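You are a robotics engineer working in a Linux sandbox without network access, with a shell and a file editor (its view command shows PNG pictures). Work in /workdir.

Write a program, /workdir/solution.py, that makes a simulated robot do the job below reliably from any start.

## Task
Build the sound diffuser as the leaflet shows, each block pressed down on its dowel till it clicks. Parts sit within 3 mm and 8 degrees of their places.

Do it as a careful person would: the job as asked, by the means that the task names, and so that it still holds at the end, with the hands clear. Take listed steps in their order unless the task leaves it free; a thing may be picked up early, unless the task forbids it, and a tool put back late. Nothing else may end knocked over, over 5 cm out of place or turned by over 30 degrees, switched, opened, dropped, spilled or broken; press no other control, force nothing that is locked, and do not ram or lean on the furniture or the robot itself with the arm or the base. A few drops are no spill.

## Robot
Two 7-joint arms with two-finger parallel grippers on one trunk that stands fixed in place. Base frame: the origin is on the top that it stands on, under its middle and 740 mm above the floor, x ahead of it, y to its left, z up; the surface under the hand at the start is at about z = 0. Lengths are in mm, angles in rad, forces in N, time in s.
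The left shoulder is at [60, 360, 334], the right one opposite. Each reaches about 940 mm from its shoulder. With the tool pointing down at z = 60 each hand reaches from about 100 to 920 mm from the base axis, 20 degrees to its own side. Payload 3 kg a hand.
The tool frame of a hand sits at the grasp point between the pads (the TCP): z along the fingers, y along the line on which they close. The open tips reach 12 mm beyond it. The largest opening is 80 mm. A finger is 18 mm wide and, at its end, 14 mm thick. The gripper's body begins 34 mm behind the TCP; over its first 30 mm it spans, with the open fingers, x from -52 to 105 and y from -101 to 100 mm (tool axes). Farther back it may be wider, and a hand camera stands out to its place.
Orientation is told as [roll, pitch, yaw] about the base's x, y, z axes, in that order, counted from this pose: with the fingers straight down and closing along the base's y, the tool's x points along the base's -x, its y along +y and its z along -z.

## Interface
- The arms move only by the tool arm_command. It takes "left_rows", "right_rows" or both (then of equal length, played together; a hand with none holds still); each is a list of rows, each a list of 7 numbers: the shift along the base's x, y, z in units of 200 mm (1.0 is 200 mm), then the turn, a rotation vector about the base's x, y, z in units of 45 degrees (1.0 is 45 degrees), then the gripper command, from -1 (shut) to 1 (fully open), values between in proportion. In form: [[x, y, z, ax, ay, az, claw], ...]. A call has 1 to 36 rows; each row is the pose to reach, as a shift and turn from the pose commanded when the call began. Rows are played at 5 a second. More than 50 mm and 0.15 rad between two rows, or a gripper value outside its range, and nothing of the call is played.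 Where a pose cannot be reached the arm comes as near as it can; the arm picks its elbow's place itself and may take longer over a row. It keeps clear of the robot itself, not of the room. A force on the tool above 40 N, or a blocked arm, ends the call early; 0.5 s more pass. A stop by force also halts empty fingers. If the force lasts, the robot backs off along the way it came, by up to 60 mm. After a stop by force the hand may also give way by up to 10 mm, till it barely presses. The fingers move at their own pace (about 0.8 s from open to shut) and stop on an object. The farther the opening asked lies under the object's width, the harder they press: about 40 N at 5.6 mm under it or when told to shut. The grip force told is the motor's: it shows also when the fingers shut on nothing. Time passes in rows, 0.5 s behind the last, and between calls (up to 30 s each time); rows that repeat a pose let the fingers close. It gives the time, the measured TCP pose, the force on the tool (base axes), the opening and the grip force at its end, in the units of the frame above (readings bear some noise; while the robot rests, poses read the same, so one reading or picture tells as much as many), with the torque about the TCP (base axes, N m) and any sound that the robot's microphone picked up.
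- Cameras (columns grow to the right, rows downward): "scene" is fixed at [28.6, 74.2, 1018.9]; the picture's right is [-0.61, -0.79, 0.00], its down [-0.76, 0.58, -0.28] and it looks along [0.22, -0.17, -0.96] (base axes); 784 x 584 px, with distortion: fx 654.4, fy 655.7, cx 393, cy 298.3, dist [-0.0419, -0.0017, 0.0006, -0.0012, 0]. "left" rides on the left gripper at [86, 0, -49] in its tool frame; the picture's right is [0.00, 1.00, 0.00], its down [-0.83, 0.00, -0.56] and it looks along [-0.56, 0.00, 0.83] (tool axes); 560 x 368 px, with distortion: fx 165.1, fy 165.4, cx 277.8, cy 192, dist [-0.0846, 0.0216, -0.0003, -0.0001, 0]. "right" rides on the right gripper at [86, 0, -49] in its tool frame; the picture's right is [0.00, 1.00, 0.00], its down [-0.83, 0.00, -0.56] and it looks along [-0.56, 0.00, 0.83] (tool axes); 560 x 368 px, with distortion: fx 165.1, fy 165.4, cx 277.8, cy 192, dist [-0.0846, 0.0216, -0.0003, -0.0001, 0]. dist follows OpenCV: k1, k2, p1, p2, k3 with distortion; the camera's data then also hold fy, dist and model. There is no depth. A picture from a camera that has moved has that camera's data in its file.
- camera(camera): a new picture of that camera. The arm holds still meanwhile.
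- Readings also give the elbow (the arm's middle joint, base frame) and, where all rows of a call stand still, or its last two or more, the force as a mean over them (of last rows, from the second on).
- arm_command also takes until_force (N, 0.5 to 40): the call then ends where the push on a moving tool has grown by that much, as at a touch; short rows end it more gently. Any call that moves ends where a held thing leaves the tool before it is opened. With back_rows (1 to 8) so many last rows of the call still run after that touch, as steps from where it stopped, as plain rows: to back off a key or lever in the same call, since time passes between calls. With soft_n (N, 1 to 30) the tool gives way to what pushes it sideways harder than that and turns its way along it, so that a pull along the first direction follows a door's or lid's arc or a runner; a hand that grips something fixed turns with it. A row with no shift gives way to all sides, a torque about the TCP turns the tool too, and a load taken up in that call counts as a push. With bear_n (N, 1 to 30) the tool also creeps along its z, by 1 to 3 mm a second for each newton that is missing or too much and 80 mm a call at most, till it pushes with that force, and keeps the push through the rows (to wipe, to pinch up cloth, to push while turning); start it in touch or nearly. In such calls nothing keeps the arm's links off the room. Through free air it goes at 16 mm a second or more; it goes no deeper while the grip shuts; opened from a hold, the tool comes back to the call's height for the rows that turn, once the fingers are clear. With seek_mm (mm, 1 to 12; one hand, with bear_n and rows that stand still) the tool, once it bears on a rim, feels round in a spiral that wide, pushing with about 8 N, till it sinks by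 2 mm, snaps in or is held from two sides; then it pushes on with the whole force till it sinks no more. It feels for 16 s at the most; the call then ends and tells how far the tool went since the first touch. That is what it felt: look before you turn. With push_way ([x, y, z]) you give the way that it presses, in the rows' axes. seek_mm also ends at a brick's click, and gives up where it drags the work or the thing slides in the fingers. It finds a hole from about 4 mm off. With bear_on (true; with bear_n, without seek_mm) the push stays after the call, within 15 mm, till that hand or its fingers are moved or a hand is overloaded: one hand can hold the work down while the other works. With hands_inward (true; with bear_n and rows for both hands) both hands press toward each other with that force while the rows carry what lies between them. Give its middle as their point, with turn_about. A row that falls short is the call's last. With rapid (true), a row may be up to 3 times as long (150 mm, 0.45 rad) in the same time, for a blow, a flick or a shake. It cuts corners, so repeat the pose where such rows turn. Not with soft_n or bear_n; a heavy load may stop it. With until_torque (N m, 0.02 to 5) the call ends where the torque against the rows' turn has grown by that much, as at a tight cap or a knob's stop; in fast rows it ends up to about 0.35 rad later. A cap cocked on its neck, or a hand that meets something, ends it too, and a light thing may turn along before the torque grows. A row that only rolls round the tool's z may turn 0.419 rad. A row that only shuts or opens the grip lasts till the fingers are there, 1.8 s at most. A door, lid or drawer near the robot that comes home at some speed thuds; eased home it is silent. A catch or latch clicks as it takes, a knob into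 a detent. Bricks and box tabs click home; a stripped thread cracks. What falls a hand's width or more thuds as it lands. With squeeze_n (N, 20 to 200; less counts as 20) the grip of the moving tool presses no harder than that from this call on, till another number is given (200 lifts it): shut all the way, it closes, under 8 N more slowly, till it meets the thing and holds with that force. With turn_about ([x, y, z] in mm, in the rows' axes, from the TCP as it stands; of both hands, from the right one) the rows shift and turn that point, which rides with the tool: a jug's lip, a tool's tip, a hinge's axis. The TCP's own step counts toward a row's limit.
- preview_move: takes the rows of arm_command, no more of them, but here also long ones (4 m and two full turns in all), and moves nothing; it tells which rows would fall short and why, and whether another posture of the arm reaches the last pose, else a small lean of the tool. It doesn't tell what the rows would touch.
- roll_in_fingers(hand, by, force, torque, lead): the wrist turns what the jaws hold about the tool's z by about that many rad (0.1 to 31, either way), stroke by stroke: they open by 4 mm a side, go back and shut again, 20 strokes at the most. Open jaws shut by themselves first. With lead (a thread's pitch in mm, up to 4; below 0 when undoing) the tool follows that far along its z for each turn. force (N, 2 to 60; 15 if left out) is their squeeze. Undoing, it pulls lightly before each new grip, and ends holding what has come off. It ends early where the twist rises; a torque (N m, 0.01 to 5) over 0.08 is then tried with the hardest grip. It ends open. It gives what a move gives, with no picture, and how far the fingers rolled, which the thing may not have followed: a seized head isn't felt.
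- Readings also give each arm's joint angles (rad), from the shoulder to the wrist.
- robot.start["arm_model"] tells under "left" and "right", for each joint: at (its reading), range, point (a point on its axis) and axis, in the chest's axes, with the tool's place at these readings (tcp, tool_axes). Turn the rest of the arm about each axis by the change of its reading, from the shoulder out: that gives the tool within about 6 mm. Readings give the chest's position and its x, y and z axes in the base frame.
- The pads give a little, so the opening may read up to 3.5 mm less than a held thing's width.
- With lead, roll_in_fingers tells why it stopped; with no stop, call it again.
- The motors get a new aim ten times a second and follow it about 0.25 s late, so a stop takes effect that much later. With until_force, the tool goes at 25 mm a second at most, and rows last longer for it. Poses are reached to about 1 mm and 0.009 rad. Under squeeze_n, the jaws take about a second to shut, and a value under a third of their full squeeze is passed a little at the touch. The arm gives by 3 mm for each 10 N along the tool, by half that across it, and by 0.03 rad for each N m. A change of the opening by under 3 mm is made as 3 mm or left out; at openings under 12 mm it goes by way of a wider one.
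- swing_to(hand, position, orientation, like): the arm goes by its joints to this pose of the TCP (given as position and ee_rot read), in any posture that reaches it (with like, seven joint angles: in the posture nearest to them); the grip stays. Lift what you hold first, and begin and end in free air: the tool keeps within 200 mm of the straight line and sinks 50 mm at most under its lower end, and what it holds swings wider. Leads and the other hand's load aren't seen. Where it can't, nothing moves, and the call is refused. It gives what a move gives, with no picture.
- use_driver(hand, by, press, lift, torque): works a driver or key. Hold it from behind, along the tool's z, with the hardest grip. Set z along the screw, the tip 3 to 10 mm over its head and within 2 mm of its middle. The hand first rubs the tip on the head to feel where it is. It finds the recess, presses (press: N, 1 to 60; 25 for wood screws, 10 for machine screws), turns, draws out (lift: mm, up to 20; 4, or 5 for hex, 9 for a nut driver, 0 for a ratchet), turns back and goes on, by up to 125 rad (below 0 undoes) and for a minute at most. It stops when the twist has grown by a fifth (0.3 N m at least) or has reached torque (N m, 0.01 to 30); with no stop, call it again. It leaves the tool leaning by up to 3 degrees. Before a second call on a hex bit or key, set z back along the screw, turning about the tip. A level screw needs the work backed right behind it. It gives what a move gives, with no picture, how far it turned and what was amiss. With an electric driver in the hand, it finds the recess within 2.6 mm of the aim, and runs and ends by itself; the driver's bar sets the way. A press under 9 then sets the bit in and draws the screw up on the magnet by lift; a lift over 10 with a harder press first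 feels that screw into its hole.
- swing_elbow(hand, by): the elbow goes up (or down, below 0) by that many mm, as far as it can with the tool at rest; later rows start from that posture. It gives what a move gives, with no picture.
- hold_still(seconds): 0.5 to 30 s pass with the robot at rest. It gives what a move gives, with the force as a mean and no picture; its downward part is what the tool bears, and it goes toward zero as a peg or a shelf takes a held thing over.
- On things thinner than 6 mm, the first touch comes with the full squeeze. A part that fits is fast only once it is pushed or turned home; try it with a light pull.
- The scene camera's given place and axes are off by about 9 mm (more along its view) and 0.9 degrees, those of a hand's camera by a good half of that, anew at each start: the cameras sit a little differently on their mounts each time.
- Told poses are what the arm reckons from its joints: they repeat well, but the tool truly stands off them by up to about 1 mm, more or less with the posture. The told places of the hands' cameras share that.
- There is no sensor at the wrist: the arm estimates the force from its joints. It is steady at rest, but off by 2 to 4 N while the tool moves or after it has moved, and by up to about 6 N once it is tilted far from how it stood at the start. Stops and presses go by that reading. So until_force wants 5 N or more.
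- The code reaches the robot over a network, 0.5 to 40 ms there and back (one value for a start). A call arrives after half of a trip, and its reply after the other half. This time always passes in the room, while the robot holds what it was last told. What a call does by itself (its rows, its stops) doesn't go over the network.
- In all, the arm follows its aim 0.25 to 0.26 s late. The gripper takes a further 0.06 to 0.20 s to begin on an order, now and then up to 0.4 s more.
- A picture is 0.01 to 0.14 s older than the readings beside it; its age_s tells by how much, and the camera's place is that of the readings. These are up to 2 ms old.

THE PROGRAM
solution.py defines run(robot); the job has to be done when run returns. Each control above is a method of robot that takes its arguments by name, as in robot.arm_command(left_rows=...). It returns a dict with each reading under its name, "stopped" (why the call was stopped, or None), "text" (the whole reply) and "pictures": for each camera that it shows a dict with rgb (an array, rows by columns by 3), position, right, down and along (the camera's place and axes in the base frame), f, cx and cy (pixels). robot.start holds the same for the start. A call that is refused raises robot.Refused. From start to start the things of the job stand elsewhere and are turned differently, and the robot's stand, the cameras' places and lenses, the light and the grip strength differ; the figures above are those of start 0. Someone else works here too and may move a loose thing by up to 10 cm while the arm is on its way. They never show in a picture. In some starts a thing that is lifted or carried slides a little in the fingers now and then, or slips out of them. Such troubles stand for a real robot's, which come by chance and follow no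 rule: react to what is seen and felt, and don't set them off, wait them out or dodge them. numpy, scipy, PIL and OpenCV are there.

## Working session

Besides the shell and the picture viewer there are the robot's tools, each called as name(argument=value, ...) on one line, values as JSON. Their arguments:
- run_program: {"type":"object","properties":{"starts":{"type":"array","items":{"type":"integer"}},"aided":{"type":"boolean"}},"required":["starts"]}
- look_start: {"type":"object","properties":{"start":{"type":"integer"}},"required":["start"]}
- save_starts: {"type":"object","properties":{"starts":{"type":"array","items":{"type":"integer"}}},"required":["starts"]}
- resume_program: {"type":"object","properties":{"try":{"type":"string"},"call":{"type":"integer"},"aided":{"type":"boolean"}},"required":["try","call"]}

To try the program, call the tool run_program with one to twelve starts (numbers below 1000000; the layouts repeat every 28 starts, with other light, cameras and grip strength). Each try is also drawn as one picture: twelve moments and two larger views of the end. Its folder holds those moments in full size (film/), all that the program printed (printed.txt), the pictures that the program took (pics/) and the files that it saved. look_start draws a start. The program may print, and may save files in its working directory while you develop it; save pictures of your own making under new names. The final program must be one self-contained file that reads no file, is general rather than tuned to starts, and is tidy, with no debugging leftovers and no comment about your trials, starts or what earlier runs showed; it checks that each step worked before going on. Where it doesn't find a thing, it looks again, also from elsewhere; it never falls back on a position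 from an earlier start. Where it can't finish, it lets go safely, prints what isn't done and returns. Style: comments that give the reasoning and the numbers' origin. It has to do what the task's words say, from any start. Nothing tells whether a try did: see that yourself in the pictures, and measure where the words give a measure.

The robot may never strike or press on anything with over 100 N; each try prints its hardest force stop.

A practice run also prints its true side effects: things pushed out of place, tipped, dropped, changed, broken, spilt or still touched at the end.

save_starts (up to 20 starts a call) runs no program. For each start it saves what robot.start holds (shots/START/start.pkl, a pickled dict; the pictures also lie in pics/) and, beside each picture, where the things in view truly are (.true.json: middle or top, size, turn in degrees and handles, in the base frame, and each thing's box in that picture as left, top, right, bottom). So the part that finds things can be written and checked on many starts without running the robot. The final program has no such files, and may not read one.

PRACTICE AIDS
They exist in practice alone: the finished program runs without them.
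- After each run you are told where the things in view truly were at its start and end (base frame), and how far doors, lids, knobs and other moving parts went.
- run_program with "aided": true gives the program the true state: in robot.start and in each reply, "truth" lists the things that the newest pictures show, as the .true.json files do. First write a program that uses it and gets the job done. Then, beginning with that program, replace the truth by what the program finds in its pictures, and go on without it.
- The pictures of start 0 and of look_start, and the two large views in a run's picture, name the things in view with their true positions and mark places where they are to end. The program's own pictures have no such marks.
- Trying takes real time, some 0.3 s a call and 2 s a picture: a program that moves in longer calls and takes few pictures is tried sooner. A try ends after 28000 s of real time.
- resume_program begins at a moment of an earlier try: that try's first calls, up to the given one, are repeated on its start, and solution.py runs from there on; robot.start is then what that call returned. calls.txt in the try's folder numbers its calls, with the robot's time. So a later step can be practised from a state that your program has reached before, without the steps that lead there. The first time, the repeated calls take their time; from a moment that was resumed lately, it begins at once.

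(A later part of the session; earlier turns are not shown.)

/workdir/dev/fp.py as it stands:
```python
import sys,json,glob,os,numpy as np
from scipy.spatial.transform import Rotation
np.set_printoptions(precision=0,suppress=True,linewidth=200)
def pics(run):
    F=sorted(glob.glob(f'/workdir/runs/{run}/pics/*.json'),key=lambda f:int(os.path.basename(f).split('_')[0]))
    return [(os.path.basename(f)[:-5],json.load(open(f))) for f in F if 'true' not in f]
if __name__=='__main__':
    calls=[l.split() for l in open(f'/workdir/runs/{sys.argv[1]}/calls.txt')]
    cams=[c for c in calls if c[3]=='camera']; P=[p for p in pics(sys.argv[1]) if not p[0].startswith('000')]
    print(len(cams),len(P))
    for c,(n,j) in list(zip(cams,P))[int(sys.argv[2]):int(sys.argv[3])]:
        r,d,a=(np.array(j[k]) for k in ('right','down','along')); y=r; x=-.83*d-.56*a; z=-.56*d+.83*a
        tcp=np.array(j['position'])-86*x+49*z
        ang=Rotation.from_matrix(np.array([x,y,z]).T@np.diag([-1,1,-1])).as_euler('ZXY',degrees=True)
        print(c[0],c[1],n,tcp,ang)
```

```bash
cd /workdir && head -c 29000 src/e_job.py
```

```text
# ---------------------------------------------------------------------------------------- the job

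# Places of the left hand's camera (x, y, z, yaw and tilt in degrees); the right hand's are their mirror images.
# The overview covers the bench from above, the side views add its near corners from elsewhere.
OVERVIEW = [(340, 330, 390, 0, 25), (290, 0, 420, 0, 25), (290, -130, 380, -60, 20), (170, -60, 340, -90, 10)]
SIDE_VIEWS = [(330, 160, 330, 0, 10), (220, 570, 360, 50, 25)]
LEAFLET_VIEWS = [(300, 0, 330, -90, 25), (300, -150, 330, -120, 25), (330, 100, 330, -60, 25)]
# These are counted from the board's middle and face three ways, which sets the mount's error apart.
AROUND_BOARD = [(0, 60, 250, -90, 10), (50, 0, 250, -160, 10), (-40, 0, 240, 0, 0)]
TOUCH = 10      # N; the force reading is off by up to 6 N while the tool moves
LIKELY = 0.3    # least score of a block that is expected in the pictures, where the hand may shade it
CERTAIN = 0.45  # and of one that is to be added to the list: between stray edges (0.2) and plain view (0.6 and up)


class Builder:
    def __init__(self, robot):
        self.robot = robot
        self.arms = [Arm(robot, 'right'), Arm(robot, 'left')]
        self.arm = None     # the arm at work; the other one is parked
        self.bench = Bench(self.arms)
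        self.grip = None    # the grip by which a block is held just now
        self.hold = None    # and that block, in the tool frame
        self.silent = []    # a cell for each press that gave no click

    # ---- getting about

    def way_out(self):
        """The waypoints to the gate. From a tight place the hand first goes back the way it came, bit by bit."""
        arm, bench, trail = self.arm, self.bench, self.arm.trail[::-1]
        for first in range(0, 150, 5):
            way = bench.route(arm, arm.pose, arm.gate, OPEN_HAND)
            if way and arm.can_follow(way):
                return way
            arm.move(*(bench.raised(pose, OPEN_HAND) for pose in [arm.pose] + trail[first:first + 5]))
        raise Trouble(f'the {arm.name} hand finds no way out')

    def way_to(self, pose):
        """The empty hand's waypoints to above the pose, or None; by the hub where it has no room to turn."""
        arm, route = self.arm, self.bench.route
        way = route(arm, arm.pose, pose, OPEN_HAND)
        if way is None:
            onward = route(arm, arm.hub, pose, OPEN_HAND)
            back = onward and route(arm, arm.pose, arm.hub, OPEN_HAND)
            way = back and back + onward
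        return way

    def to_gate(self, arm):
        arm.opening = 80.0
        if arm.facing is not None:
            arm.swing_to_gate()
        elif arm is self.arm:
            arm.travel(*self.way_out())
        else:                           # from where it stood at the start
            arm.travel(arm.pose + UP * max(0, arm.gate[2] - arm.pose[2]), arm.gate)

    def park(self, arm, work=(260, 0)):
        """Reach out to the arm's own side, with the shoulder's narrow side towards the other hand's work."""
        if arm.facing is None:
            self.to_gate(arm)
        facing = arm.bearing(np.array(work))
        # The first joint points at the work or away from it, whichever is nearer to the arm's own side. The
        # upper arm leans away from the work, and the third joint turns the forearm out to the side.
        first = wrap(0.7 - arm.side * facing, np.pi) - 0.7
        lean, third = -0.4 * np.cos(first + arm.side * facing), -np.pi / 2 - first
        parked = np.array([first, lean, third, 1.85 - lean * np.cos(third), 0, 1.3, 0])
        try:
            arm.swing(parked)
        except self.robot.Refused:      # not every posture has a way there
            arm.swing_to_gate()
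            arm.swing(parked)
        arm.facing = facing
        if arm is self.arm:
            self.arm = None

    def use(self, arm, work=(260, 0)):
        """Give the bench to this arm. The other's shoulder is in the way of work within 260 mm of its column."""
        other = next(other for other in self.arms if other is not arm)
        work = np.array(work[:2])
        if other.facing is None or (np.linalg.norm(work - other.shoulder[:2]) < 260
                                    and abs(other.bearing(work) - other.facing) > 0.3):
            self.park(other, work)
        if arm is self.arm:
            self.way_out()      # from where it can get out, it can get anywhere
        else:
            self.to_gate(arm)
            self.arm = arm

    def untwist(self):
        """Keep the elbow on top. The robot lets the first and third joints drift against each other, till it hangs
        out towards the mast. At the hub the two are in line, so a swing can set them right while the hand stays put.
        """
        arm = self.arm
        first, _, third = arm.read('joint angles')[:3]
        # With the first joint 0.5 rad ahead of the third, the elbow leans away from the mast as the arm reaches across.
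        way = abs(first - third - 0.5) > 0.6 and self.bench.route(arm, arm.pose, arm.hub, OPEN_HAND)
        if way and arm.can_follow(way):
            arm.travel(*way)
            with contextlib.suppress(self.robot.Refused):   # the robot's own check of each path still stands
                arm.swing(arm.solve(arm.hub[None])[1][0] + [-0.28, 0, 0.28, 0, 0, 0, 0])

    def by_turns(self):
        return sorted(self.arms, key=lambda arm: arm is not self.arm)

    def look_from_any(self, poses):
        """A list with the picture from the first of the poses that the arm gets to, or an empty one."""
        arm = self.arm
        arm.opening = 80.0
        self.untwist()
        for pose in poses:
            way = self.way_to(pose)
            if way and arm.can_follow(way):
                arm.travel(*way)
                return [arm.look()]
        return []

    def look_from(self, stations, origin=(0, 0)):
        arm, views = self.arm, []
        for x, y, z, yaw, tilt in stations:
            pose = np.r_[origin[0] + x, origin[1] + arm.side * y, z, np.radians([arm.side * yaw, 0, tilt])]
            pose[:3] -= tool_axes(pose) @ CAMERA
            views += self.look_from_any([pose])
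        if not views:
            raise Trouble(f'the {arm.name} hand cannot get to where it is to look from')
        return views

    # ---- finding things

    def get_bearings(self):
        """Calibrate both cameras on the board, read the leaflet and list the blocks."""
        bench, views = self.bench, []
        for arm in self.arms:
            self.use(arm)
            for stations in (OVERVIEW, SIDE_VIEWS + OVERVIEW, OVERVIEW):
                own = self.look_from(stations)[-len(OVERVIEW):]
                count, place = max((find_dowels(view) for view in own[1:]), key=lambda found: found[0])
                if count > 10:      # more than half of the dowels
                    own += self.look_from(AROUND_BOARD, place)
                    place = calibrate(own[1:], place)
                    if place is not None:
                        break
            else:
                raise Trouble('the backboard was not found')
            views += own
        bench.board = Board(place)
        for arm in self.arms[::-1] + [None]:
            leaflet = read_leaflet(views)
            if leaflet and self.suits_dowels(leaflet[0], views):
                break
            if arm is None:
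                raise Trouble('the leaflet could not be read')
            self.use(arm)
            views += self.look_from(LEAFLET_VIEWS)
        bench.board.design, bench.leaflet = leaflet[0], [leaflet[1]]
        self.list_blocks(views)
        self.survey(views)

    def suits_dowels(self, design, views):
        """Whether the cells that the plan leaves empty are just those without a dowel."""
        board = self.bench.board
        dowels = CELLS @ turn(board.place[2]).T + [*board.place[:2], DOWEL_TOP - 1]
        colours = np.array([view.colour(dowels) + 8 for view in views[-len(AROUND_BOARD):] if view.sees(dowels).all()])
        if not len(colours):
            return True
        warm = np.log(colours[..., 0] / colours[..., 2]).mean(0)
        empty = np.array([kind is None for kind in design])
        return not empty.all() and warm[empty].max(initial=-np.inf) < warm[~empty].min()

    def list_blocks(self, views):
        """The first list of the loose blocks; none has fallen yet, so they all lie level."""
        bench = self.bench
        for kind in reversed(HEIGHT):   # tall ones first, as they hide the low ones
            for block in candidates(views, kind, bench.solids()):
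                if block.score > CERTAIN and bench.lacks(kind) and bench.could_be(block):
                    bench.blocks.append(block)
        for block in bench.blocks:
            find_hole(block, views, bench.solids(block))

    def take_stock(self, views):
        """Follow the board and the blocks; one that has moved by more than a nudge may lie otherwise now."""
        bench, board = self.bench, self.bench.board
        if not (board.follow(closest(views, board.place, 3), [])
                or board.follow(self.look_from(AROUND_BOARD, board.place), [])):
            raise Trouble('the board is not to be seen')
        for block in bench.blocks:
            found = follow(block, views, bench.solids(block))
            if found is None or np.linalg.norm((found.centre - block.centre)[:2]) > 5:
                bench.strike_off(block)
            else:
                block.centre, block.axes = found.centre, found.axes

    def look_around(self, place):
        """Close-ups of a place from all sides; the other arm helps out where one reaches too few of them."""
        views = {}
        for arm, side in itertools.product(self.by_turns(), np.arange(4) * np.pi / 2):
            poses = [] if views.get(side) else self.bench.viewpoints(arm, place, side)
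            if poses and (arm is self.arm or sum(map(len, views.values())) < 3):
                self.use(arm, place)
                views[side] = self.look_from_any(poses)
        return sum(views.values(), [])

    def search(self, kind, views, in_vain):
        """Take close-ups of the likeliest place for a lacking block, and list the block if they bear it out."""
        bench, solids = self.bench, self.bench.solids()
        guesses = candidates(views, kind, solids)
        guesses += [tumbled(views, kind, solids, lost.centre, 130) for lost in bench.lost if lost.kind == kind]
        guess = max(filter(bench.could_be, guesses), default=None,
                    key=lambda g: g.score - 0.3 * sum(np.linalg.norm(g.centre - place) < 30 for place in in_vain))
        if guess is None:
            in_vain.append(np.full(3, np.inf))
            return
        views += self.look_around(guess.centre)
        block = tumbled(views, kind, solids, guess.centre, 45)
        if block.score > CERTAIN and bench.could_be(block):
            find_hole(block, views, solids)
            bench.blocks.append(block)
        else:
            in_vain.append(guess.centre)

    def survey(self, views):
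        """Search for the blocks that the list lacks, from more places if need be, and find the free spots."""
        bench = self.bench
        elsewhere = list(zip(self.by_turns(), (SIDE_VIEWS, SIDE_VIEWS + OVERVIEW)))
        for kind in reversed(HEIGHT):
            in_vain = []
            while bench.lacks(kind) and len(in_vain) < 4:
                if in_vain and elsewhere:
                    arm, stations = elsewhere.pop(0)
                    self.use(arm)
                    views += self.look_from(stations)
                self.search(kind, views, in_vain)
        bench.lost = [block for block in bench.lost if bench.lacks(block.kind)]
        columns = np.array([arm.shoulder[:2] for arm in self.arms])
        corners = np.array([*columns, *(box.centre[:2] for box in [bench.board.slab(), *bench.leaflet, *bench.blocks])])
        spots = flat_spots(views, bench.blocks, bench.solids(), corners)
        # Within 190 mm of a column the hand has no room to turn.
        bench.spots = spots[np.linalg.norm(spots[:, None, :2] - columns, axis=-1).min(1) > 190]

    def find_again(self, block, listed, view):
        """A loose block in a new picture; it is struck off the list if it is gone or has moved."""
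        found = follow(block, [view], self.bench.solids(listed))
        if found is None or np.linalg.norm(found.centre - listed.centre) > 8:
            self.bench.strike_off(listed)
            raise Trouble(f'a {block.kind} block is no longer where it was')
        return found

    def look_for_hole(self, block):
        """Look at the block's ends till it is clear which of them has the hole."""
        ends = [end for end in (block.axes[:, 2], -block.axes[:, 2]) if end[2] > -0.5]
        for arm, end in itertools.product(self.by_turns(), ends):
            if block.sure >= 1:
                return
            poses = self.bench.viewpoints(arm, block.centre + end * block.half[2], np.arctan2(end[1], end[0]))
            if poses:
                self.use(arm, block.centre)
            for view in self.look_from_any(poses):
                seen = self.find_again(block, block, view)
                find_hole(seen, [view], self.bench.solids(block))
                block.axes, block.sure = seen.axes, seen.sure

    # ---- one move

    def checked(self, move):
        """Find the move's waypoints, and ask the robot whether its arm can follow them."""
        grip, arm = move.grip, move.grip.arm
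        move.way_on = self.bench.route(arm, grip.pose, move.pose, gripper(grip.width) + FITTINGS + [grip.hold])
        if move.way_on is None or not self.bench.within_reach(arm, np.array([grip.pose, move.pose])).all():
            return False
        self.use(arm, grip.pose)
        self.untwist()
        move.way_in = self.way_to(grip.pose)
        if move.way_in is None:
            return False
        way = [*move.way_in, grip.pose, move.way_on[0]]
        if arm.can_follow(way + move.way_on[1:] + [move.pose]):
            return True
        self.bench.failed.append((arm, move.pose if arm.can_follow(way) else grip.pose))
        return False

    def pick(self, move):
        """Go down on the block in stages, with a picture at each, since someone may move it meanwhile."""
        grip, arm, bench = move.grip, self.arm, self.bench
        block, hold, pose = grip.block, grip.hold, grip.pose
        arm.opening = grip.opening
        bench.failed.append((arm, pose))    # till it has worked
        arm.travel(*move.way_in)
        bench.strike_off(block)             # so that it is measured anew if this fails
        over_top = block.top + 10 - placed(gripper(grip.opening)[:4], pose[None]).bottom.min()
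        back = np.r_[turn(*pose[3:5])[:, 2], 0, 0, 0] / np.cos(pose[4])     # upward, along the gripped faces
        for height in (over_top, 0, None):
            block = self.find_again(block, grip.block, arm.look())
            pose = pose_for(hold, block, pose)
            if height is None:
                break
            arm.travel(pose + back * over_top + UP * (arm.pose[2] - pose[2] - over_top))
            if not arm.move(pose + back * height, step=5, until_force=TOUCH) and arm.pose[2] > pose[2] + 2.5:
                raise Trouble(f'the hand met something on its way down to a {block.kind} block')
        if np.linalg.norm(pose[:2] - arm.pose[:2]) > 3.5:
            raise Trouble(f'a {block.kind} block moved between the fingers')
        arm.set_opening(0)
        if abs(arm.read('gripper_width') + 0.5 - grip.width) > 1.5:     # the pads give by about half a millimetre
            arm.set_opening(grip.opening)
            raise Trouble(f'the fingers did not close squarely on a {block.kind} block')
        # The fingers centre the block and square it up; only its place along the pads is left to chance.
        hold.centre = block.held_at(arm.measured()).centre * [1, 0, 1]
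        self.grip, self.hold = grip, hold
        bench.lost.pop()
        bench.failed.pop()

    def drag(self, move):
        """Draw a block along under the shut fingertips; where it ends up has to be seen."""
        grip, arm = move.grip, self.arm
        self.bench.failed.append((arm, grip.pose))
        arm.opening = 80.0
        arm.travel(*move.way_in)
        self.find_again(grip.block, grip.block, arm.look())
        self.bench.strike_off(grip.block)
        arm.set_opening(0)
        arm.move(grip.pose - 5 * UP, step=5, until_force=TOUCH)
        arm.bear(TOUCH)
        arm.move(arm.pose + move.pose - grip.pose, step=4, bear_n=TOUCH, push_way=[0, 0, -1])
        raise Trouble(f'a {grip.block.kind} block had to be dragged into the open')

    def held_block(self):
        pose = self.arm.measured()
        return self.hold.carried(pose[:3], tool_axes(pose))

    def check_hold(self):
        """Take a picture and measure how the block sits in the fingers, where it may slide or swivel."""
        if self.arm.read('gripper_width') < self.grip.width - 10:
            raise Trouble(f'a {self.hold.kind} block slipped out of the fingers')
        view, pose = self.arm.look(), self.arm.measured()
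        found = follow_held(self.held_block(), view, pose)
        if found.score > LIKELY:
            self.hold = found.held_at(pose)
        return view

    def squared(self, move, block, slack):
        """The pose that puts the held block just there; None if it has swivelled more than the hand can make up for."""
        pose = pose_for(self.hold, block, move.pose)
        # The margin that the move was planned with covers a tenth of a radian; beyond that the room is checked anew.
        if abs(pose[5] - move.pose[5]) < 0.1 or self.bench.room(move.grip, pose[None], slack)[0] > 0:
            return pose
        return None

    def let_go(self, opening):
        """Open, and rise clear. Returns the block as it should now stand."""
        block = self.held_block()
        self.arm.set_opening(opening)
        if self.arm.read('gripper_width') < self.grip.width + 1:    # so small a change may be left out
            self.arm.set_opening(opening + 2)
        self.grip = self.hold = None
        self.arm.move(self.arm.pose + 16 * UP, step=3)      # gently, till the pads are past the block
        self.arm.rise(self.bench.raised(self.arm.pose, OPEN_HAND)[2])
        return block

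    def put_down(self, move):
        arm, bench = self.arm, self.bench
        target = move.grip.hold.carried(move.pose[:3], tool_axes(move.pose))
        arm.travel(*move.way_on)
        clear = arm.move(move.pose + UP * 30, step=5, until_force=TOUCH)
        self.check_hold()
        pose = self.squared(move, target, 16)
        if pose is None:    # then it is set down on an edge, and drops flat
            pose = move.pose
        if clear:   # the last leg aims below the bench and ends at the touch
            arm.travel(pose + UP * (arm.pose[2] - pose[2]))
            arm.move(pose - UP * 8, step=2.5, until_force=TOUCH)
        if not -6 < self.held_block().bottom - target.bottom < 8:   # a tray's floor is at 4 mm, its rim at 12
            bench.shunned.append(target)
            raise Trouble(f'a {target.kind} block found no flat place to stand')
        bench.shunned.append(move.grip.block)       # so that no block goes round in circles
        target.centre = self.let_go(move.grip.width + 16).centre
        bench.blocks.append(target)
        bench.blocks[-1] = self.find_again(target, target, arm.look())

    def aim(self, move):
        """The tool's pose with the block on its seat, from one picture of both the block and the board."""
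        board = self.bench.board
        view, before = self.check_hold(), board.block(move.cell)
        # The pads must bear on the block's sides with some 5 of their 18 mm, or the push would twist it out.
        pads = (PADS * UP[:3] - self.hold.centre) @ self.hold.axes
        if pads[2] > self.hold.half[2] + 4.5 or np.abs(pads[:2]).max() > 12.5:
            raise Trouble(f'a {self.hold.kind} block has slid too far in the fingers to be pressed')
        seen, seat = board.follow([view], self.bench.blocks + [self.held_block()]), board.block(move.cell)
        if not seen or np.linalg.norm(seat.centre - before.centre) > 18:
            raise Trouble('the board is no longer where it was')
        sideways = move.grip.hold.carried(move.pose[:3], tool_axes(move.pose)).axes[:, 0] @ seat.axes
        seat.axes = seat.axes @ turn(np.round(np.arctan2(sideways[1], sideways[0]) / (np.pi / 2)) * np.pi / 2)
        # Blur makes the block look slimmer, and so half a pixel farther from the camera than it is.
        seat.centre += 0.7 * turn(move.pose[3])[:, 0]
        pose = self.squared(move, seat, 4)
        if pose is None:
            raise Trouble(f'a {self.hold.kind} block has swivelled too far in the fingers to be put on')
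        return pose

    def push(self, force):
        """Push straight down up to that force. Returns how far the block then stands above the board."""
        # The arm gives 14 mm at the force limit. At 6 mm/s the force grows by only 5 N while the stop takes effect.
        self.arm.move(self.arm.pose - UP * (self.held_block().bottom - BOARD_TOP + 14), step=1.2, until_force=force)
        return self.held_block().bottom - BOARD_TOP

    def press(self):
        """Push a block that is on its dowel till it clicks. That takes 20 to 27 N; the pads slide from 30 N on."""
        # After a force stop the hand backs off so far that it can tug the catch open again. So it bears down
        # instead, as far as that goes, and in the end keeps a light push on the block while the fingers open.
        for force in (21, 25, 30):
            if not self.arm.clicked:
                self.arm.bear(force)
        if not self.arm.clicked:
            self.push(TOUCH)
        self.arm.bear(5)

    def insert(self, move):
        """Lower the block between its neighbours, till the dowel is at least 5 mm deep in its hole."""
        arm, board = self.arm, self.bench.board
        dowel = DOWEL_TOP - BOARD_TOP
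        # The gap is only 1 mm, so the block passes each neighbour's top 0.7 mm farther from it than its seat is.
        way = [np.r_[0.7 * away, height + past, 0, 0, 0] for height, away in board.rims(move.cell) for past in (5, -3)]
        way += [UP * (dowel + 5), UP * -4]
        arm.travel(*move.way_on)
        seat = self.aim(move)
        arm.travel(seat + way[0] + UP * (arm.pose[2] - seat[2] - way[0][2]))
        arm.move(seat + way[0] + 3 * UP, step=5, until_force=TOUCH)
        for attempt in range(7):
            # If it didn't go in, the aim is off by more than the picture shows: try round about.
            seat = self.aim(move) + np.r_[0.8 * RING[3 * attempt % 8] * (attempt > 0), 0, 0, 0]
            arm.travel(seat + way[0])
            arm.move(*(seat + offset for offset in way[1:]), step=2.5, until_force=12)
            short = self.held_block().bottom - BOARD_TOP
            if short > dowel + 4 and attempt > 1:       # again on a neighbour's rim: feel for the gap
                arm.bear(14, seek_mm=3)
                short = self.push(12)
            if 5 < short < dowel + 4:                   # on the dowel's chamfer it may just need another push
                short = self.push(16)
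            if 5 < short < dowel + 4:                   # on its tip: feel for the hole
                arm.bear(16, seek_mm=3)
                short = self.held_block().bottom - BOARD_TOP
            if short < dowel - 5 or arm.clicked:
                return
            arm.rise(seat[2] + way[0][2])
        move.grip.block.sure = 0    # it may be upside down after all
        raise Trouble(f'a {self.hold.kind} block would not go down on its dowel')

    def leave_seated(self, move):
        """Let go of the pressed block, and count it as seated if it has clicked and is seen in its place."""
        board = self.bench.board
        # The least opening there is: at 42 mm the fingers' backs would spread against the dowels on both sides.
        block = self.let_go(float(self.arm.read('gripper_width')) + 3.2)
        # A block that is held askew jams on its dowel, and pulling it off would lift the loose board. Let go, it
        # rights itself, to be taken afresh and pressed again. If it stays silent thrice, it had clicked as it fell.
        if not self.arm.clicked and self.silent.count(move.cell) < 2:
            self.silent.append(move.cell)
            seat = board.block(move.cell)
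            self.bench.blocks.append(Block(seat.kind, seat.centre + 2 * UP[:3], seat.axes, sure=1))
            raise Trouble(f'a {block.kind} block did not click')
        board.seated.add(move.cell)
        view = self.arm.look()
        board.follow([view], self.bench.blocks)
        if not self.is_seated(move.cell, [view]):
            if not self.arm.clicked:    # with a click it is fast, and it is the board that has to be found
                board.seated.remove(move.cell)
                self.bench.lost.append(block)
            raise Trouble(f'a {block.kind} block is not seen in its place after the press')

    def is_seated(self, cell, views):
        """Whether the pictures show the cell's block within the 3 mm and 8 degrees that the task allows."""
        board = self.bench.board
        block = board.block(cell)
        others = [board.block(other) for other in board.seated - {cell}] + self.bench.blocks
        found = refine(block, views, others, (1, 1, 1, 1e-3, 1e-3, 0.03))
        return (found.score > LIKELY and np.linalg.norm(found.centre - block.centre) < 3
                and found.axes[:, 0] @ block.axes[:, 0] > np.cos(np.radians(8)))

    def carry(self, move):
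        self.bench.failed.append((self.arm, move.pose))     # till it has worked
        self.arm.clicked = False
        if move.cell is None:
            self.put_down(move)
        else:
            if move.cell == self.bench.board.threaded(move.grip.block):
                self.arm.move(self.aim(move), step=2.5, until_force=12)     # it is on its dowel: only square it
            else:
                self.insert(move)
            self.press()
            self.leave_seated(move)
        self.bench.failed.pop()

    def clear_hand(self, at_once=False):
        """After trouble: rise, and put down what the fingers may still hold, on a free spot or at once."""
        arm, bench = self.arm, self.bench
        if self.grip and arm.read('gripper_width') < self.grip.width - 10:
            bench.lost.append(self.held_block())
            del bench.failed[-1:]   # a slip says nothing against the goal
            self.grip = self.hold = None
        if not self.grip:           # higher than usual, as a fallen block may lie on top of the others
            arm.rise(max(bench.raised(arm.pose, OPEN_HAND)[2], CEILING + 70))
            return
        parts = gripper(self.grip.width) + FITTINGS + [self.hold]
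        arm.rise(bench.raised(arm.pose, parts)[2])
        for move in [] if at_once else bench.onto_spots(self.grip, clear_of=[]):
            move.way_on = bench.route(arm, arm.pose, move.pose, parts)
            if move.way_on and arm.can_follow([*move.way_on, move.pose]):
                self.carry(move)
                return
        arm.move(arm.pose - UP * self.held_block().bottom, step=3, until_force=TOUCH)
        bench.lost.append(self.let_go(self.grip.width + 8))

    # ---- the whole

    def advance(self, kind):
        """One move towards the blocks of this kind; any that has fallen onto the board is dealt with first."""
        bench = self.bench
        strays = [block for block in bench.blocks if bench.board.slab(200).gap(block) < 3]
        blocks = [block for block in bench.blocks if block.kind == kind]
        for block in strays + blocks:
            self.look_for_hole(block)
        for _ in range(2):      # poses that have failed are tried again only if nothing else is left
            moves = itertools.chain(bench.moves([stray for stray in strays if stray.kind == kind]),
                                    bench.moves(strays, clear_of=[]), bench.moves(blocks))
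            for move in filter(self.checked, itertools.islice(moves, 150)):
                self.pick(move)
                self.carry(move)
                return
            for move in filter(self.checked, bench.drags(blocks + strays)):
                self.drag(move)
            bench.failed, bench.shunned = [], []
        raise Trouble(f'no {kind} block can be taken')

    def build(self):
        try:
            self.get_bearings()
        except Exception as trouble:
            print(f'{trouble}; looking again')
            self.bench = Bench(self.arms)
            self.get_bearings()
        board, troubles, upset = self.bench.board, 0, False
        for _ in range(100):    # 18 blocks, a few second grips, and ample spare
            kind = next((kind for kind in HEIGHT if board.open_cells(kind)), None)
            if kind is 
```

```bash
cd /workdir && tail -c +29001 src/e_job.py; cat src/mk.sh; cat src/debug.py
```

```text
None:
                return
            try:
                if upset:
                    self.use(self.by_turns()[0])
                    self.clear_hand()
                    views = self.look_from(OVERVIEW)
                    self.take_stock(views)
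                    self.survey(views)
                    upset = False
                before = len(board.seated)
                self.advance(kind)
                troubles *= len(board.seated) == before
            except Exception as trouble:    # a refused call or a fit without a solution is met in the same way
                print(f'{trouble}; looking again')
                troubles, upset = troubles + 1, True
                if troubles == 12:          # in a row, without a block seated in between
                    break
        raise Trouble(f'the {kind} blocks could not all be put on')

    def finish(self):
        """Let go, look the work over and take the hands clear. Returns the cells that lack their block."""
        board, views = self.bench.board, []
        for attempt in range(4):
            try:
                if self.arm:
                    self.clear_hand(at_once=attempt > 1)
                    if board and board.design:
                        views = self.look_from([(0, 0, 330, 0, 10), (0, 0, 330, -90, 10)], board.place)
                    self.park(self.arm)
            except Exception as trouble:
                print(trouble)
        if not board or not board.design:
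            return None
        if views:
            board.follow(views, [])
        return [cell for cell, kind in enumerate(board.design)
                if kind and (cell not in board.seated or views and not self.is_seated(cell, views))]


def run(robot):
    builder = Builder(robot)
    try:
        builder.build()
    except Exception as trouble:
        print(f'Stopping: {trouble}.')
    lacking = builder.finish()
    if lacking is None:
        print('Not done: no block is on the board.')
    elif lacking:
        design = builder.bench.board.design
        names = [f'{design[cell]} block in row {cell // 5 + 1}, column {cell % 5 + 1}' for cell in lacking]
        print(f'Not done: {"; ".join(names)}.')
    else:
        print('Done: every block has clicked onto its dowel.')
#!/bin/sh
cd /workdir/src
cat a_geometry.py b_vision.py c_arm.py d_plan.py e_job.py > ../dev/main.py
if [ "$1" = final ]; then cp ../dev/main.py ../solution.py; else cat ../dev/main.py debug.py | sed "s/DROP = 0.0/DROP = ${1:-0}/" > ../solution.py; fi
python -m pyflakes ../dev/main.py 2>/dev/null
python -c "import ast;ast.parse(open('/workdir/solution.py').read())"


# ======== development logging
import pickle as _pk, time as _tm, copy as _cp, sys as _sys, traceback as _tb
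np.set_printoptions(precision=2, suppress=True, linewidth=200)
_LOG, _PICS, _B = open('trace.txt', 'w'), [], [None]
def _p(*a): print(*a, file=_LOG, flush=True)
def _wrap(cls, name, after):
    f = getattr(cls, name)
    def g(self, *a, **k):
        t = _tm.process_time(); r = f(self, *a, **k); after(self, r, _tm.process_time() - t, *a, **k); return r
    setattr(cls, name, g)
def _play(s, r, t, poses, **k):
    extra = [l for l in s.reply['text'].split('\n') if l.startswith('heard') or 'reach' in l or 'leant' in l or 'went since' in l]
    _p('   %6.1f %s' % (s.reply['time'], s.name[0]), len(poses), poses[-1], k or '', 'err', (s.measured() - poses[-1])[:4] * [1, 1, 1, 57.3], 'F', s.read('contact_force'), 'w', s.read('gripper_width'), 'q', s.read('joint angles')[[0, 1, 2, 4, 5]], (s.reply['stopped'] or '')[11:90].replace('the force on the tool changed by as much as was asked; the c', 'F').replace(' hand', ''), extra or '')
_wrap(Arm, 'play', _play)
_wrap(Arm, 'swing', lambda s, r, t, a: _p('   swing', s.name, a, s.read('joint angles'), s.reply['stopped']))
def _look(s):
    r = s.robot.camera(camera=s.name); picture = r['pictures'][s.name]; 'heard' in r['text'] and _p('CAMHEARD', r['text']); pose = s.measured(); b = _B[0]
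    _PICS.append(dict(pic=picture, pose=pose, width=float(s.read('gripper_width')), arm=s.name, cal=s.calibration, truth=r.get('truth'), by=_sys._getframe(1).f_code.co_name, up=_sys._getframe(2).f_code.co_name,
                      board=_cp.deepcopy(b.bench.board), blocks=_cp.deepcopy(b.bench.blocks), hold=_cp.deepcopy(b.hold), leaflet=b.bench.leaflet, spots=b.bench.spots, time=s.reply['time']))
    _p('   pic', len(_PICS) - 1, _PICS[-1]['by'])
    v = View(picture, s.calibration, [part.carried(pose[:3], tool_axes(pose)) for part in gripper(s.read('gripper_width'))]); v.index = len(_PICS) - 1
    return v
Arm.look = _look
def _can(s, waypoints):
    t = s.robot.preview_move(**s.rows(spaced([s.pose, *waypoints], 200, 0.8)[:36]))['text']
    if not t.startswith('every'): _p('   PREVIEW', s.name, np.array(waypoints).round(2).tolist(), s.read('joint angles'), t[25:200])
    return t.startswith('every row is in reach')
Arm.can_follow = _can
_lg = Builder.let_go
def _let(s, opening):
    if s.arm.clicked and opening < 42.5:
        b = s.held_block(); v = s.arm.look(); ax = tool_axes(s.arm.measured()); bd = _cp.deepcopy(s.bench.board)
        f = _refine(b, [v], [], (1, 0.7, 1, 0.003, 0.008, 0.003), ax); _bf(bd, [v], s.bench.blocks + [f]); c = _M[0].cell
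        flat = turn(s.arm.pose[3]) @ DOWN
        _p('  BIAS', s.arm.name, b.kind, 'tilt %.2f' % s.arm.pose[5], 'kin', (b.centre - bd.block(c).centre) @ flat, 'pic', (f.centre - bd.block(c).centre) @ flat, '%.2f' % f.score)
    return _lg(s, opening)
Builder.let_go = _let; _bf = Board.follow; _M = [None]
_follow = follow
def follow(block, view, others):
    r = _follow(block, view, others)
    if r is None: _p('  follow GONE', block.kind, block.centre)
    else: _p('  follow', r.kind, r.centre, 'd', r.centre - block.centre, 'score %.2f sure %.1f' % (r.score, r.sure), 'hidden' * (r is block))
    return r
_held = Block.held_at
def _hold(s, r, t): _p('  hold', s.hold.centre, 'pitch %.2f' % np.degrees(wrap(np.arctan2(*s.hold.axes[[0, 2], int(np.abs(s.hold.axes[1]).argmin())]), np.pi / 2)), 'score %.2f' % s.hold.score)
_last = [0]; _refine = refine
def refine(*a, **k):
    r = _refine(*a, **k); _last[0] = r.score; return r
_wrap(Builder, 'check_hold', _hold)
_wrap(Board, 'search', lambda s, r, t, v, m, reach, n: _p('  search', reach, r[0] * [1, 1, 57.3], '%.2f %.1fs' % (r[1], t)))
_wrap(Board, 'follow', lambda s, r, t, *a: _p('  board', s.place * [1, 1, 57.3], r, '%.1fs' % t))
_wrap(Builder, 'is_seated', lambda s, r, t, c, v: _p('  seated', c, r, '%.2f' % _last[0]))
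_wrap(Builder, 'take_stock', lambda s, r, t, v: _p('  lost', [(b.kind, b.centre.round()) for b in s.bench.lost]))
def _truth(b):
    T = [t for p in _PICS[-4:] for t in p['truth'] or [] if t['name'].startswith(b.kind) and 'block' in t['name']]
    if not T: return ''
    c = [np.r_[t['centre'][:2], np.mean(t['foot_top_z'])] for t in T]; k = np.linalg.norm(np.array(c) - b.centre, axis=1).argmin()
    return 'TRUE d %s tilt %s' % (c[k] - b.centre, T[k]['tilt'])
_tumbled = tumbled
def tumbled(views, kind, known, near, reach):
    t = _tm.process_time(); b = _tumbled(views, kind, known, near, reach)
    _p('  tumbled', kind, 'pics', len(_PICS), 'n', len(views), near, reach, '->', b.centre, 'tilt %.0f lean %.0f score %.2f' % (np.degrees(np.arccos(min(1, abs(b.axes[2, 2])))), np.degrees(np.arccos(min(1, np.abs(b.axes[2]).max()))), b.score), '%.0fs' % (_tm.process_time() - t), _truth(b))
    _CALLS.append(dict(views=[v.index for v in views], kind=kind, known=_cp.deepcopy(known), near=near, reach=reach, found=_cp.deepcopy(b), pics=len(_PICS)))
    return b
_CALLS = []
_carry = Builder.carry; _rng = [None]; DROP = 0.0
def _drop(s, move):
    if _rng[0] is None: _rng[0] = np.random.default_rng(int(abs(s.robot.start['left_position'][0]) * 1000 + abs(s.bench.board.place[0]) * 1000))
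    rng, arm = _rng[0], s.arm
    if _sys._getframe(1).f_code.co_name == 'advance' and rng.random() < DROP and len(_DROPS) < 10:
        poses = spaced([arm.pose, *[w for w in move.way_on for _ in range(2)], move.pose + UP * 16], 40, 0.13)
        mode = rng.random(); n = len(spaced([arm.pose, *[w for w in move.way_on for _ in range(2)]], 40, 0.13))
        k = min(n, rng.integers(3, 10)) if mode < 0.5 else rng.integers(3, n + 1) if mode < 0.8 else rng.integers(n, len(poses) + 1)
        poses = poses[:k + 1][:36]; rows = arm.rows(poses); key = next(iter(rows))
        if k >= n: rows[key] += [rows[key][-1][:] for _ in range(min(3, 36 - len(poses)))]
        for row in rows[key][-2:]: row[6] = (move.grip.width + 8) / 40 - 1
        arm.reply = s.robot.arm_command(**rows); arm.pose = arm.measured(); arm.set_opening(move.grip.width + 8)
        _p('DROP', move.grip.block.kind, 'row', k, n, 'at', s.held_block().centre); _DROPS.append(1)
        arm.move(arm.pose + UP * 25); s.bench.lost.append(s.held_block()); s.grip = s.hold = None
        raise Trouble('test drop')
    return _carry(s, move)
_DROPS = []; Builder.carry = _drop
_wrap(Builder, 'survey', lambda s, r, t, v: _p('STOCK', [s.bench.lacks(k) for k in HEIGHT], len(v), '%.0fs' % t, ' '.join('%s(%d,%d,%d)%s%.2f/%.1f' % (b.kind[0], *b.centre, '' if b.axes[2, 2] > .9 else 'L' if b.axes[2, 2] > -.9 else 'U', b.score, b.sure) for b in s.bench.blocks)))
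_pick = Builder.pick; _T = [0]
def _pk2(s, m):
    _M[0] = m; g = m.grip; _p('MOVE', g.arm.name, g.block.kind, g.block.centre, g.pose, g.opening, '->', m.cell, m.pose, 'cost %.1f' % g.cost, 'cpu %.0f' % _tm.process_time()); return _pick(s, m)
Builder.pick = _pk2
_init = Builder.__init__
def _i(s, r): _B[0] = s; _init(s, r)
Builder.__init__ = _i
_ti = Trouble.__init__
def _t(s, *a): _p('TROUBLE', *a); _ti(s, *a)
Trouble.__init__ = _t
_run = run
def run(robot):
    try: _run(robot)
    finally: _pk.dump(_flat(_PICS), open('pics.pkl', 'wb')); _pk.dump(_flat(_CALLS), open('calls.pkl', 'wb'))
def _flat(o):
    if isinstance(o, (Box, Board, Calibration)): return {'__': type(o).__name__, **_flat(vars(o))}
    if isinstance(o, dict): return {k: _flat(v) for k, v in o.items()}
    if isinstance(o, list): return [_flat(v) for v in o]
    return o
_print = print
def print(*a, **k):
    e = _sys.exc_info()[1]
    if e is not None and not isinstance(e, Trouble) and 'file' not in k: _print('EXC', _tb.format_exc(), file=_LOG, flush=True); _print('EXC!')
    _print(*a, **k)
_press = Builder.press; MUTE = 0.0; _mr = np.random.default_rng(1)
def _pr(s):
    if not s.arm.clicked and _mr.random() < MUTE: _p('MUTE'); return
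    return _press(s)
Builder.press = _pr
RESUME = None
if RESUME is not None:
    _i0 = Builder.__init__
    def _i2(s, r):
        _i0(s, r)
        for a in s.arms: a.facing = 0.0
    Builder.__init__ = _i2
    _lb = Builder.list_blocks
    def _lb2(s, v): s.bench.board.seated = set(RESUME); _lb(s, v)
    Builder.list_blocks = _lb2
```

```bash
cd /workdir && python dev/fp.py 034_start89 0 400; cat runs/034_start89/pics/000_scene.json
```

```text
155 155
6 13.1 008_right [ 398. -329.  308.] [-0. -0. 25.]
9 16.7 011_right [349.   0. 338.] [-0. -0. 25.]
15 22.5 018_right [322. 187. 303.] [60. -0. 20.]
18 24.5 021_right [171. 137. 275.] [90. -0. 10.]
24 32.4 029_right [260. -54. 185.] [90. -0. 10.]
27 35.4 032_right [239. -43. 185.] [160.  -0.  10.]
30 40.9 036_right [306. -69. 189.] [-0.  0. -0.]
40 72.4 050_left [398. 331. 309.] [ 0. -0. 25.]
43 75.4 053_left [348.  -0. 339.] [-0.  0. 25.]
46 78.2 057_left [ 323. -185.  303.] [-60.   0.  20.]
49 80.2 060_left [ 171. -136.  277.] [-90.   0.  10.]
52 83.9 064_left [261. -75. 187.] [-90.  -0.  10.]
55 87.0 067_left [238. -84. 187.] [-160.   -0.   10.]
58 92.4 071_left [307. -58. 191.] [ 0.  0. -0.]
63 133.8 077_left [ 211. -249.  147.] [-177.   -0.   -0.]
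66 139.1 081_left [ 210. -249.   50.] [-178.   -0.   -0.]
69 141.5 084_left [ 209. -249.   29.] [-177.   -0.   -0.]
72 145.5 088_left [ 289. -139.  160.] [-180.    0.   -0.]
75 150.9 092_left [ 290. -140.   66.] [-180.    0.   -0.]
83 161.7 101_left [ 288. -139.  145.] [180.  -0.  -1.]
93 190.1 113_right [118. 191. 145.] [117.  -0.  -0.]
96 195.4 117_right [117. 190.  46.] [116.  -0.  -0.]
99 197.7 120_right [117. 191.  23.] [117.  -0.  -0.]
102 202.9 123_right [250.  18. 158.] [90. -0. -0.]
105 208.4 127_right [250.  17.  65.] [90. -0. -0.]
113 219.1 135_right [250.  17. 145.] [90. -0. -1.]
121 234.8 144_right [216. 195. 145.] [165.   0.  -0.]
124 240.1 148_right [215. 194.  49.] [165.  -0.  -0.]
127 242.4 151_right [214. 195.  27.] [165.   0.   0.]
130 247.0 154_right [211. -62. 158.] [-180.    0.   -0.]
133 252.5 157_right [210. -62.  64.] [-180.    0.   -0.]
140 261.8 165_right [209. -62. 144.] [-180.   -0.   -0.]
150 294.9 177_left [ 286. -324.  147.] [-177.    0.   -0.]
153 298.3 180_left [ 285. -325.  100.] [-176.    0.   -0.]
156 300.6 184_left [ 284. -325.   78.] [-176.    0.   -0.]
160 312.8 188_left [465. 147. 105.] [-30.   0.  -0.]
166 321.0 195_left [463. 147. 148.] [-30.   0.  -0.]
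173 332.5 202_left [ 212. -324.  148.] [-177.   -0.  -15.]
176 337.8 206_left [ 212. -325.   52.] [-177.    0.  -15.]
179 340.1 209_left [ 211. -324.   28.] [-178.   -0.  -15.]
183 351.6 213_left [512. 233.  55.] [-90.   0. -15.]
189 359.9 220_left [511. 233. 149.] [-90.   0. -16.]
196 369.8 227_left [513. 234. 147.] [-90.   0.  -0.]
199 375.3 231_left [513. 233.  46.] [-90.   0.  -0.]
202 377.6 234_left [513. 232.  25.] [-91.   0.  -0.]
205 382.6 237_left [328. -63. 160.] [-90.   0.  -0.]
208 388.1 240_left [327. -61.  67.] [-90.  -0.  -1.]
216 418.6 249_left [327. -62. 146.] [-90.   0.  -1.]
220 422.0 253_left [ 88. 116. 159.] [-90.   1.  25.]
230 470.9 265_right [234. 105. 147.] [175.   0.  15.]
233 475.6 268_right [233. 105.  64.] [174.  -0.  15.]
236 478.1 271_right [233. 105.  33.] [175.  -0.  15.]
240 487.0 275_right [127. 160.  60.] [-150.    0.   15.]
246 495.5 281_right [126. 160. 147.] [-150.   -0.   15.]
250 504.3 286_right [143. 169. 148.] [-150.   -0.  -30.]
253 509.2 289_right [144. 170.  61.] [-151.   -0.  -30.]
256 511.9 292_right [143. 170.  31.] [-151.   -0.  -30.]
261 526.4 297_right [ 91. 131.  69.] [30. -0. 60.]
267 534.8 304_right [ 89. 130. 155.] [30.  0. 58.]
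272 546.8 309_right [ 79. 125. 146.] [119.  -0.  -0.]
275 551.3 312_right [ 77. 125.  68.] [120.   0.  -0.]
278 553.9 315_right [ 76. 124.  42.] [120.  -0.  -0.]
281 557.9 318_right [211. -24. 177.] [90. -0. -0.]
284 562.9 322_right [210. -21.  95.] [90. -0. -0.]
292 574.9 330_right [210. -22. 143.] [90. -0. -1.]
302 603.0 341_left [ 286. -250.  147.] [-176.    0.    0.]
305 607.3 344_left [ 286. -249.   75.] [-176.    0.    0.]
308 609.8 347_left [ 285. -249.   47.] [-176.    0.    0.]
311 613.7 350_left [ 328. -139.  179.] [-180.   -0.   -0.]
314 618.7 353_left [ 329. -139.   96.] [-180.    0.   -1.]
323 634.1 363_left [ 327. -140.  145.] [-180.   -1.   -0.]
333 661.4 374_right [284. 272. 145.] [-2. -0. -0.]
336 665.8 377_right [284. 271.  74.] [-2.  0. -0.]
339 668.1 380_right [284. 271.  53.] [-2. -0. -1.]
342 674.0 383_right [327.   8. 183.] [90.  0. -0.]
345 679.5 386_right [327.   8.  90.] [90. -0. -0.]
354 692.9 396_right [326.   8. 144.] [91. -0. -1.]
358 699.1 400_right [290. 195. 145.] [178.   0.  15.]
361 703.2 403_right [290. 195.  76.] [178.  -0.  15.]
364 705.5 406_right [289. 195.  51.] [179.   0.  15.]
367 709.4 409_right [286. -62. 183.] [-180.    0.   15.]
370 714.4 412_right [286. -62. 100.] [-180.    0.   14.]
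378 726.7 420_right [286. -62. 145.] [-180.    0.   14.]
388 754.9 431_left [ 287. -400.  146.] [-179.   -0.   -0.]
391 758.2 434_left [ 285. -399.  100.] [-179.    0.    0.]
394 760.8 437_left [ 284. -400.   72.] [-179.    0.    0.]
398 772.2 442_left [464. 256.  99.] [-180.    0.   -0.]
404 780.2 448_left [464. 256. 147.] [-180.    0.   -0.]
420 816.2 465_right [ 203. -399.  148.] [ 1.  0. 45.]
423 820.6 468_right [ 207. -399.   76.] [ 1. -0. 45.]
426 823.1 471_right [ 207. -399.   50.] [ 0. -0. 45.]
430 836.1 475_right [555. 317.  78.] [-180.   -0.   45.]
436 844.6 481_right [556. 321. 147.] [-180.   -1.   45.]
446 870.7 492_left [552. 324. 148.] [ 3. -0. -0.]
449 874.8 495_left [551. 326.  78.] [ 1. -0. -0.]
452 877.6 498_left [552. 325.  46.] [ 1. -0. -0.]
455 883.4 501_left [ 209. -101.  178.] [-90.   0.   0.]
458 888.4 504_left [ 210. -102.   98.] [-90.  -0.  -1.]
467 907.8 514_left [207. -96. 145.] [-90.   0.  -2.]
471 915.7 518_left [294. 121. 145.] [-3.  0. -1.]
474 919.1 521_left [293. 120. 100.] [-3. -0. -0.]
477 921.6 524_left [292. 121.  73.] [-4.  0. -0.]
480 925.5 527_left [288.  20. 204.] [-1. -0. -0.]
483 929.5 530_left [288.  19. 146.] [-2.  0. -1.]
492 945.3 539_left [289.  19. 145.] [-1.  0. -1.]
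499 956.1 547_left [465. 149. 147.] [-30.   0.   0.]
502 959.6 550_left [465. 148.  96.] [-30.  -0.  -0.]
505 962.2 553_left [465. 149.  68.] [-30.  -0.  -0.]
508 966.7 556_left [325. -98. 204.] [-92.   0.   0.]
511 970.8 559_left [324. -99. 147.] [-91.   0.  -1.]
519 985.5 567_left [323. -99. 144.] [-91.   0.  -1.]
523 992.0 571_left [465. 257. 144.] [ 1. -0. -0.]
526 995.3 574_left [468. 257.  96.] [ 0.  0. -0.]
529 998.2 577_left [468. 257.  68.] [ 0. -0. -1.]
532 1003.2 580_left [249. -19. 204.] [-1.  0. -0.]
535 1006.3 583_left [250. -18. 171.] [-1. -0. -1.]
545 1027.0 594_left [249. -18. 146.] [-1.  0. -1.]
549 1032.0 598_left [ 361. -250.  145.] [-87.  -0.  -0.]
552 1035.3 601_left [ 361. -251.  100.] [-87.   0.  -0.]
555 1037.8 604_left [ 361. -252.   73.] [-87.   0.  -0.]
558 1041.9 607_left [ 246. -135.  204.] [-91.   0.  -0.]
561 1045.9 610_left [ 245. -136.  146.] [-91.   0.  -0.]
569 1060.7 619_left [ 245. -136.  146.] [-91.  -0.  -0.]
576 1072.7 626_left [367. 195. 146.] [-91.   0.  -0.]
579 1075.1 629_left [368. 194. 126.] [-91.  -0.  -0.]
582 1077.7 632_left [368. 194.  98.] [-91.  -0.  -0.]
585 1081.9 635_left [326. -21. 229.] [-91.  -0.  -0.]
588 1084.9 638_left [326. -20. 197.] [-91.   0.  -1.]
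597 1102.8 647_left [325. -21. 144.] [-91.   0.  -1.]
601 1109.5 651_left [367. 270. 144.] [-95.  -0.  -0.]
604 1111.7 654_left [368. 268. 125.] [-94.  -0.  -0.]
607 1114.2 657_left [367. 268.  98.] [-94.   0.  -0.]
610 1119.2 661_left [210.  21. 228.] [-91.   0.  -0.]
613 1122.3 664_left [210.  22. 196.] [-91.   0.  -0.]
622 1140.2 673_left [209.  21. 145.] [-91.   0.  -0.]
626 1145.8 677_left [367. 121. 144.] [-93.   0.  -0.]
629 1148.0 680_left [367. 118. 125.] [-93.  -0.  -0.]
632 1150.6 683_left [367. 118.  97.] [-93.   0.  -0.]
635 1154.7 686_left [248. -58. 229.] [-92.  -0.  -0.]
638 1158.0 689_left [247. -57. 196.] [-92.   0.  -1.]
647 1175.7 698_left [246. -58. 145.] [-91.   0.  -1.]
654 1184.6 706_left [ 361. -325.  148.] [-86.   0.  -0.]
657 1187.0 709_left [ 361. -326.  125.] [-87.   0.  -0.]
660 1189.5 712_left [ 361. -326.   97.] [-88.   0.  -0.]
663 1193.5 715_left [286. -97. 229.] [-92.   0.  -0.]
666 1195.6 718_left [285. -97. 221.] [-92.   0.  -0.]
675 1215.9 727_left [284. -97. 145.] [-91.   0.  -1.]
679 1220.0 731_left [ 361. -398.  146.] [-84.   0. -15.]
682 1222.1 734_left [ 362. -399.  126.] [-87.   0. -15.]
685 1224.7 737_left [ 361. -399.   98.] [-87.   0. -15.]
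688 1230.4 740_left [ 208. -134.  229.] [179.  -0. -15.]
691 1233.4 743_left [ 207. -134.  196.] [179.   0. -16.]
700 1250.7 753_left [ 208. -134.  148.] [179.   0. -16.]
707 1261.4 760_left [337. -58. 267.] [ 0. -0. 10.]
710 1265.0 763_left [ 260. -134.  267.] [-90.   0.  10.]
{"position": [114.5, 696.8, 631.8], "right": [-0.9013, -0.4332, 0.0], "down": [-0.2462, 0.5123, -0.8228], "along": [0.3564, -0.7416, -0.5684], "f": 660.2, "cx": 393.0, "cy": 298.3, "fy": 661.5, "dist": [-0.0419, -0.0017, 0.0006, -0.0012, 0], "model": "radial", "age_s": 0.055}
```

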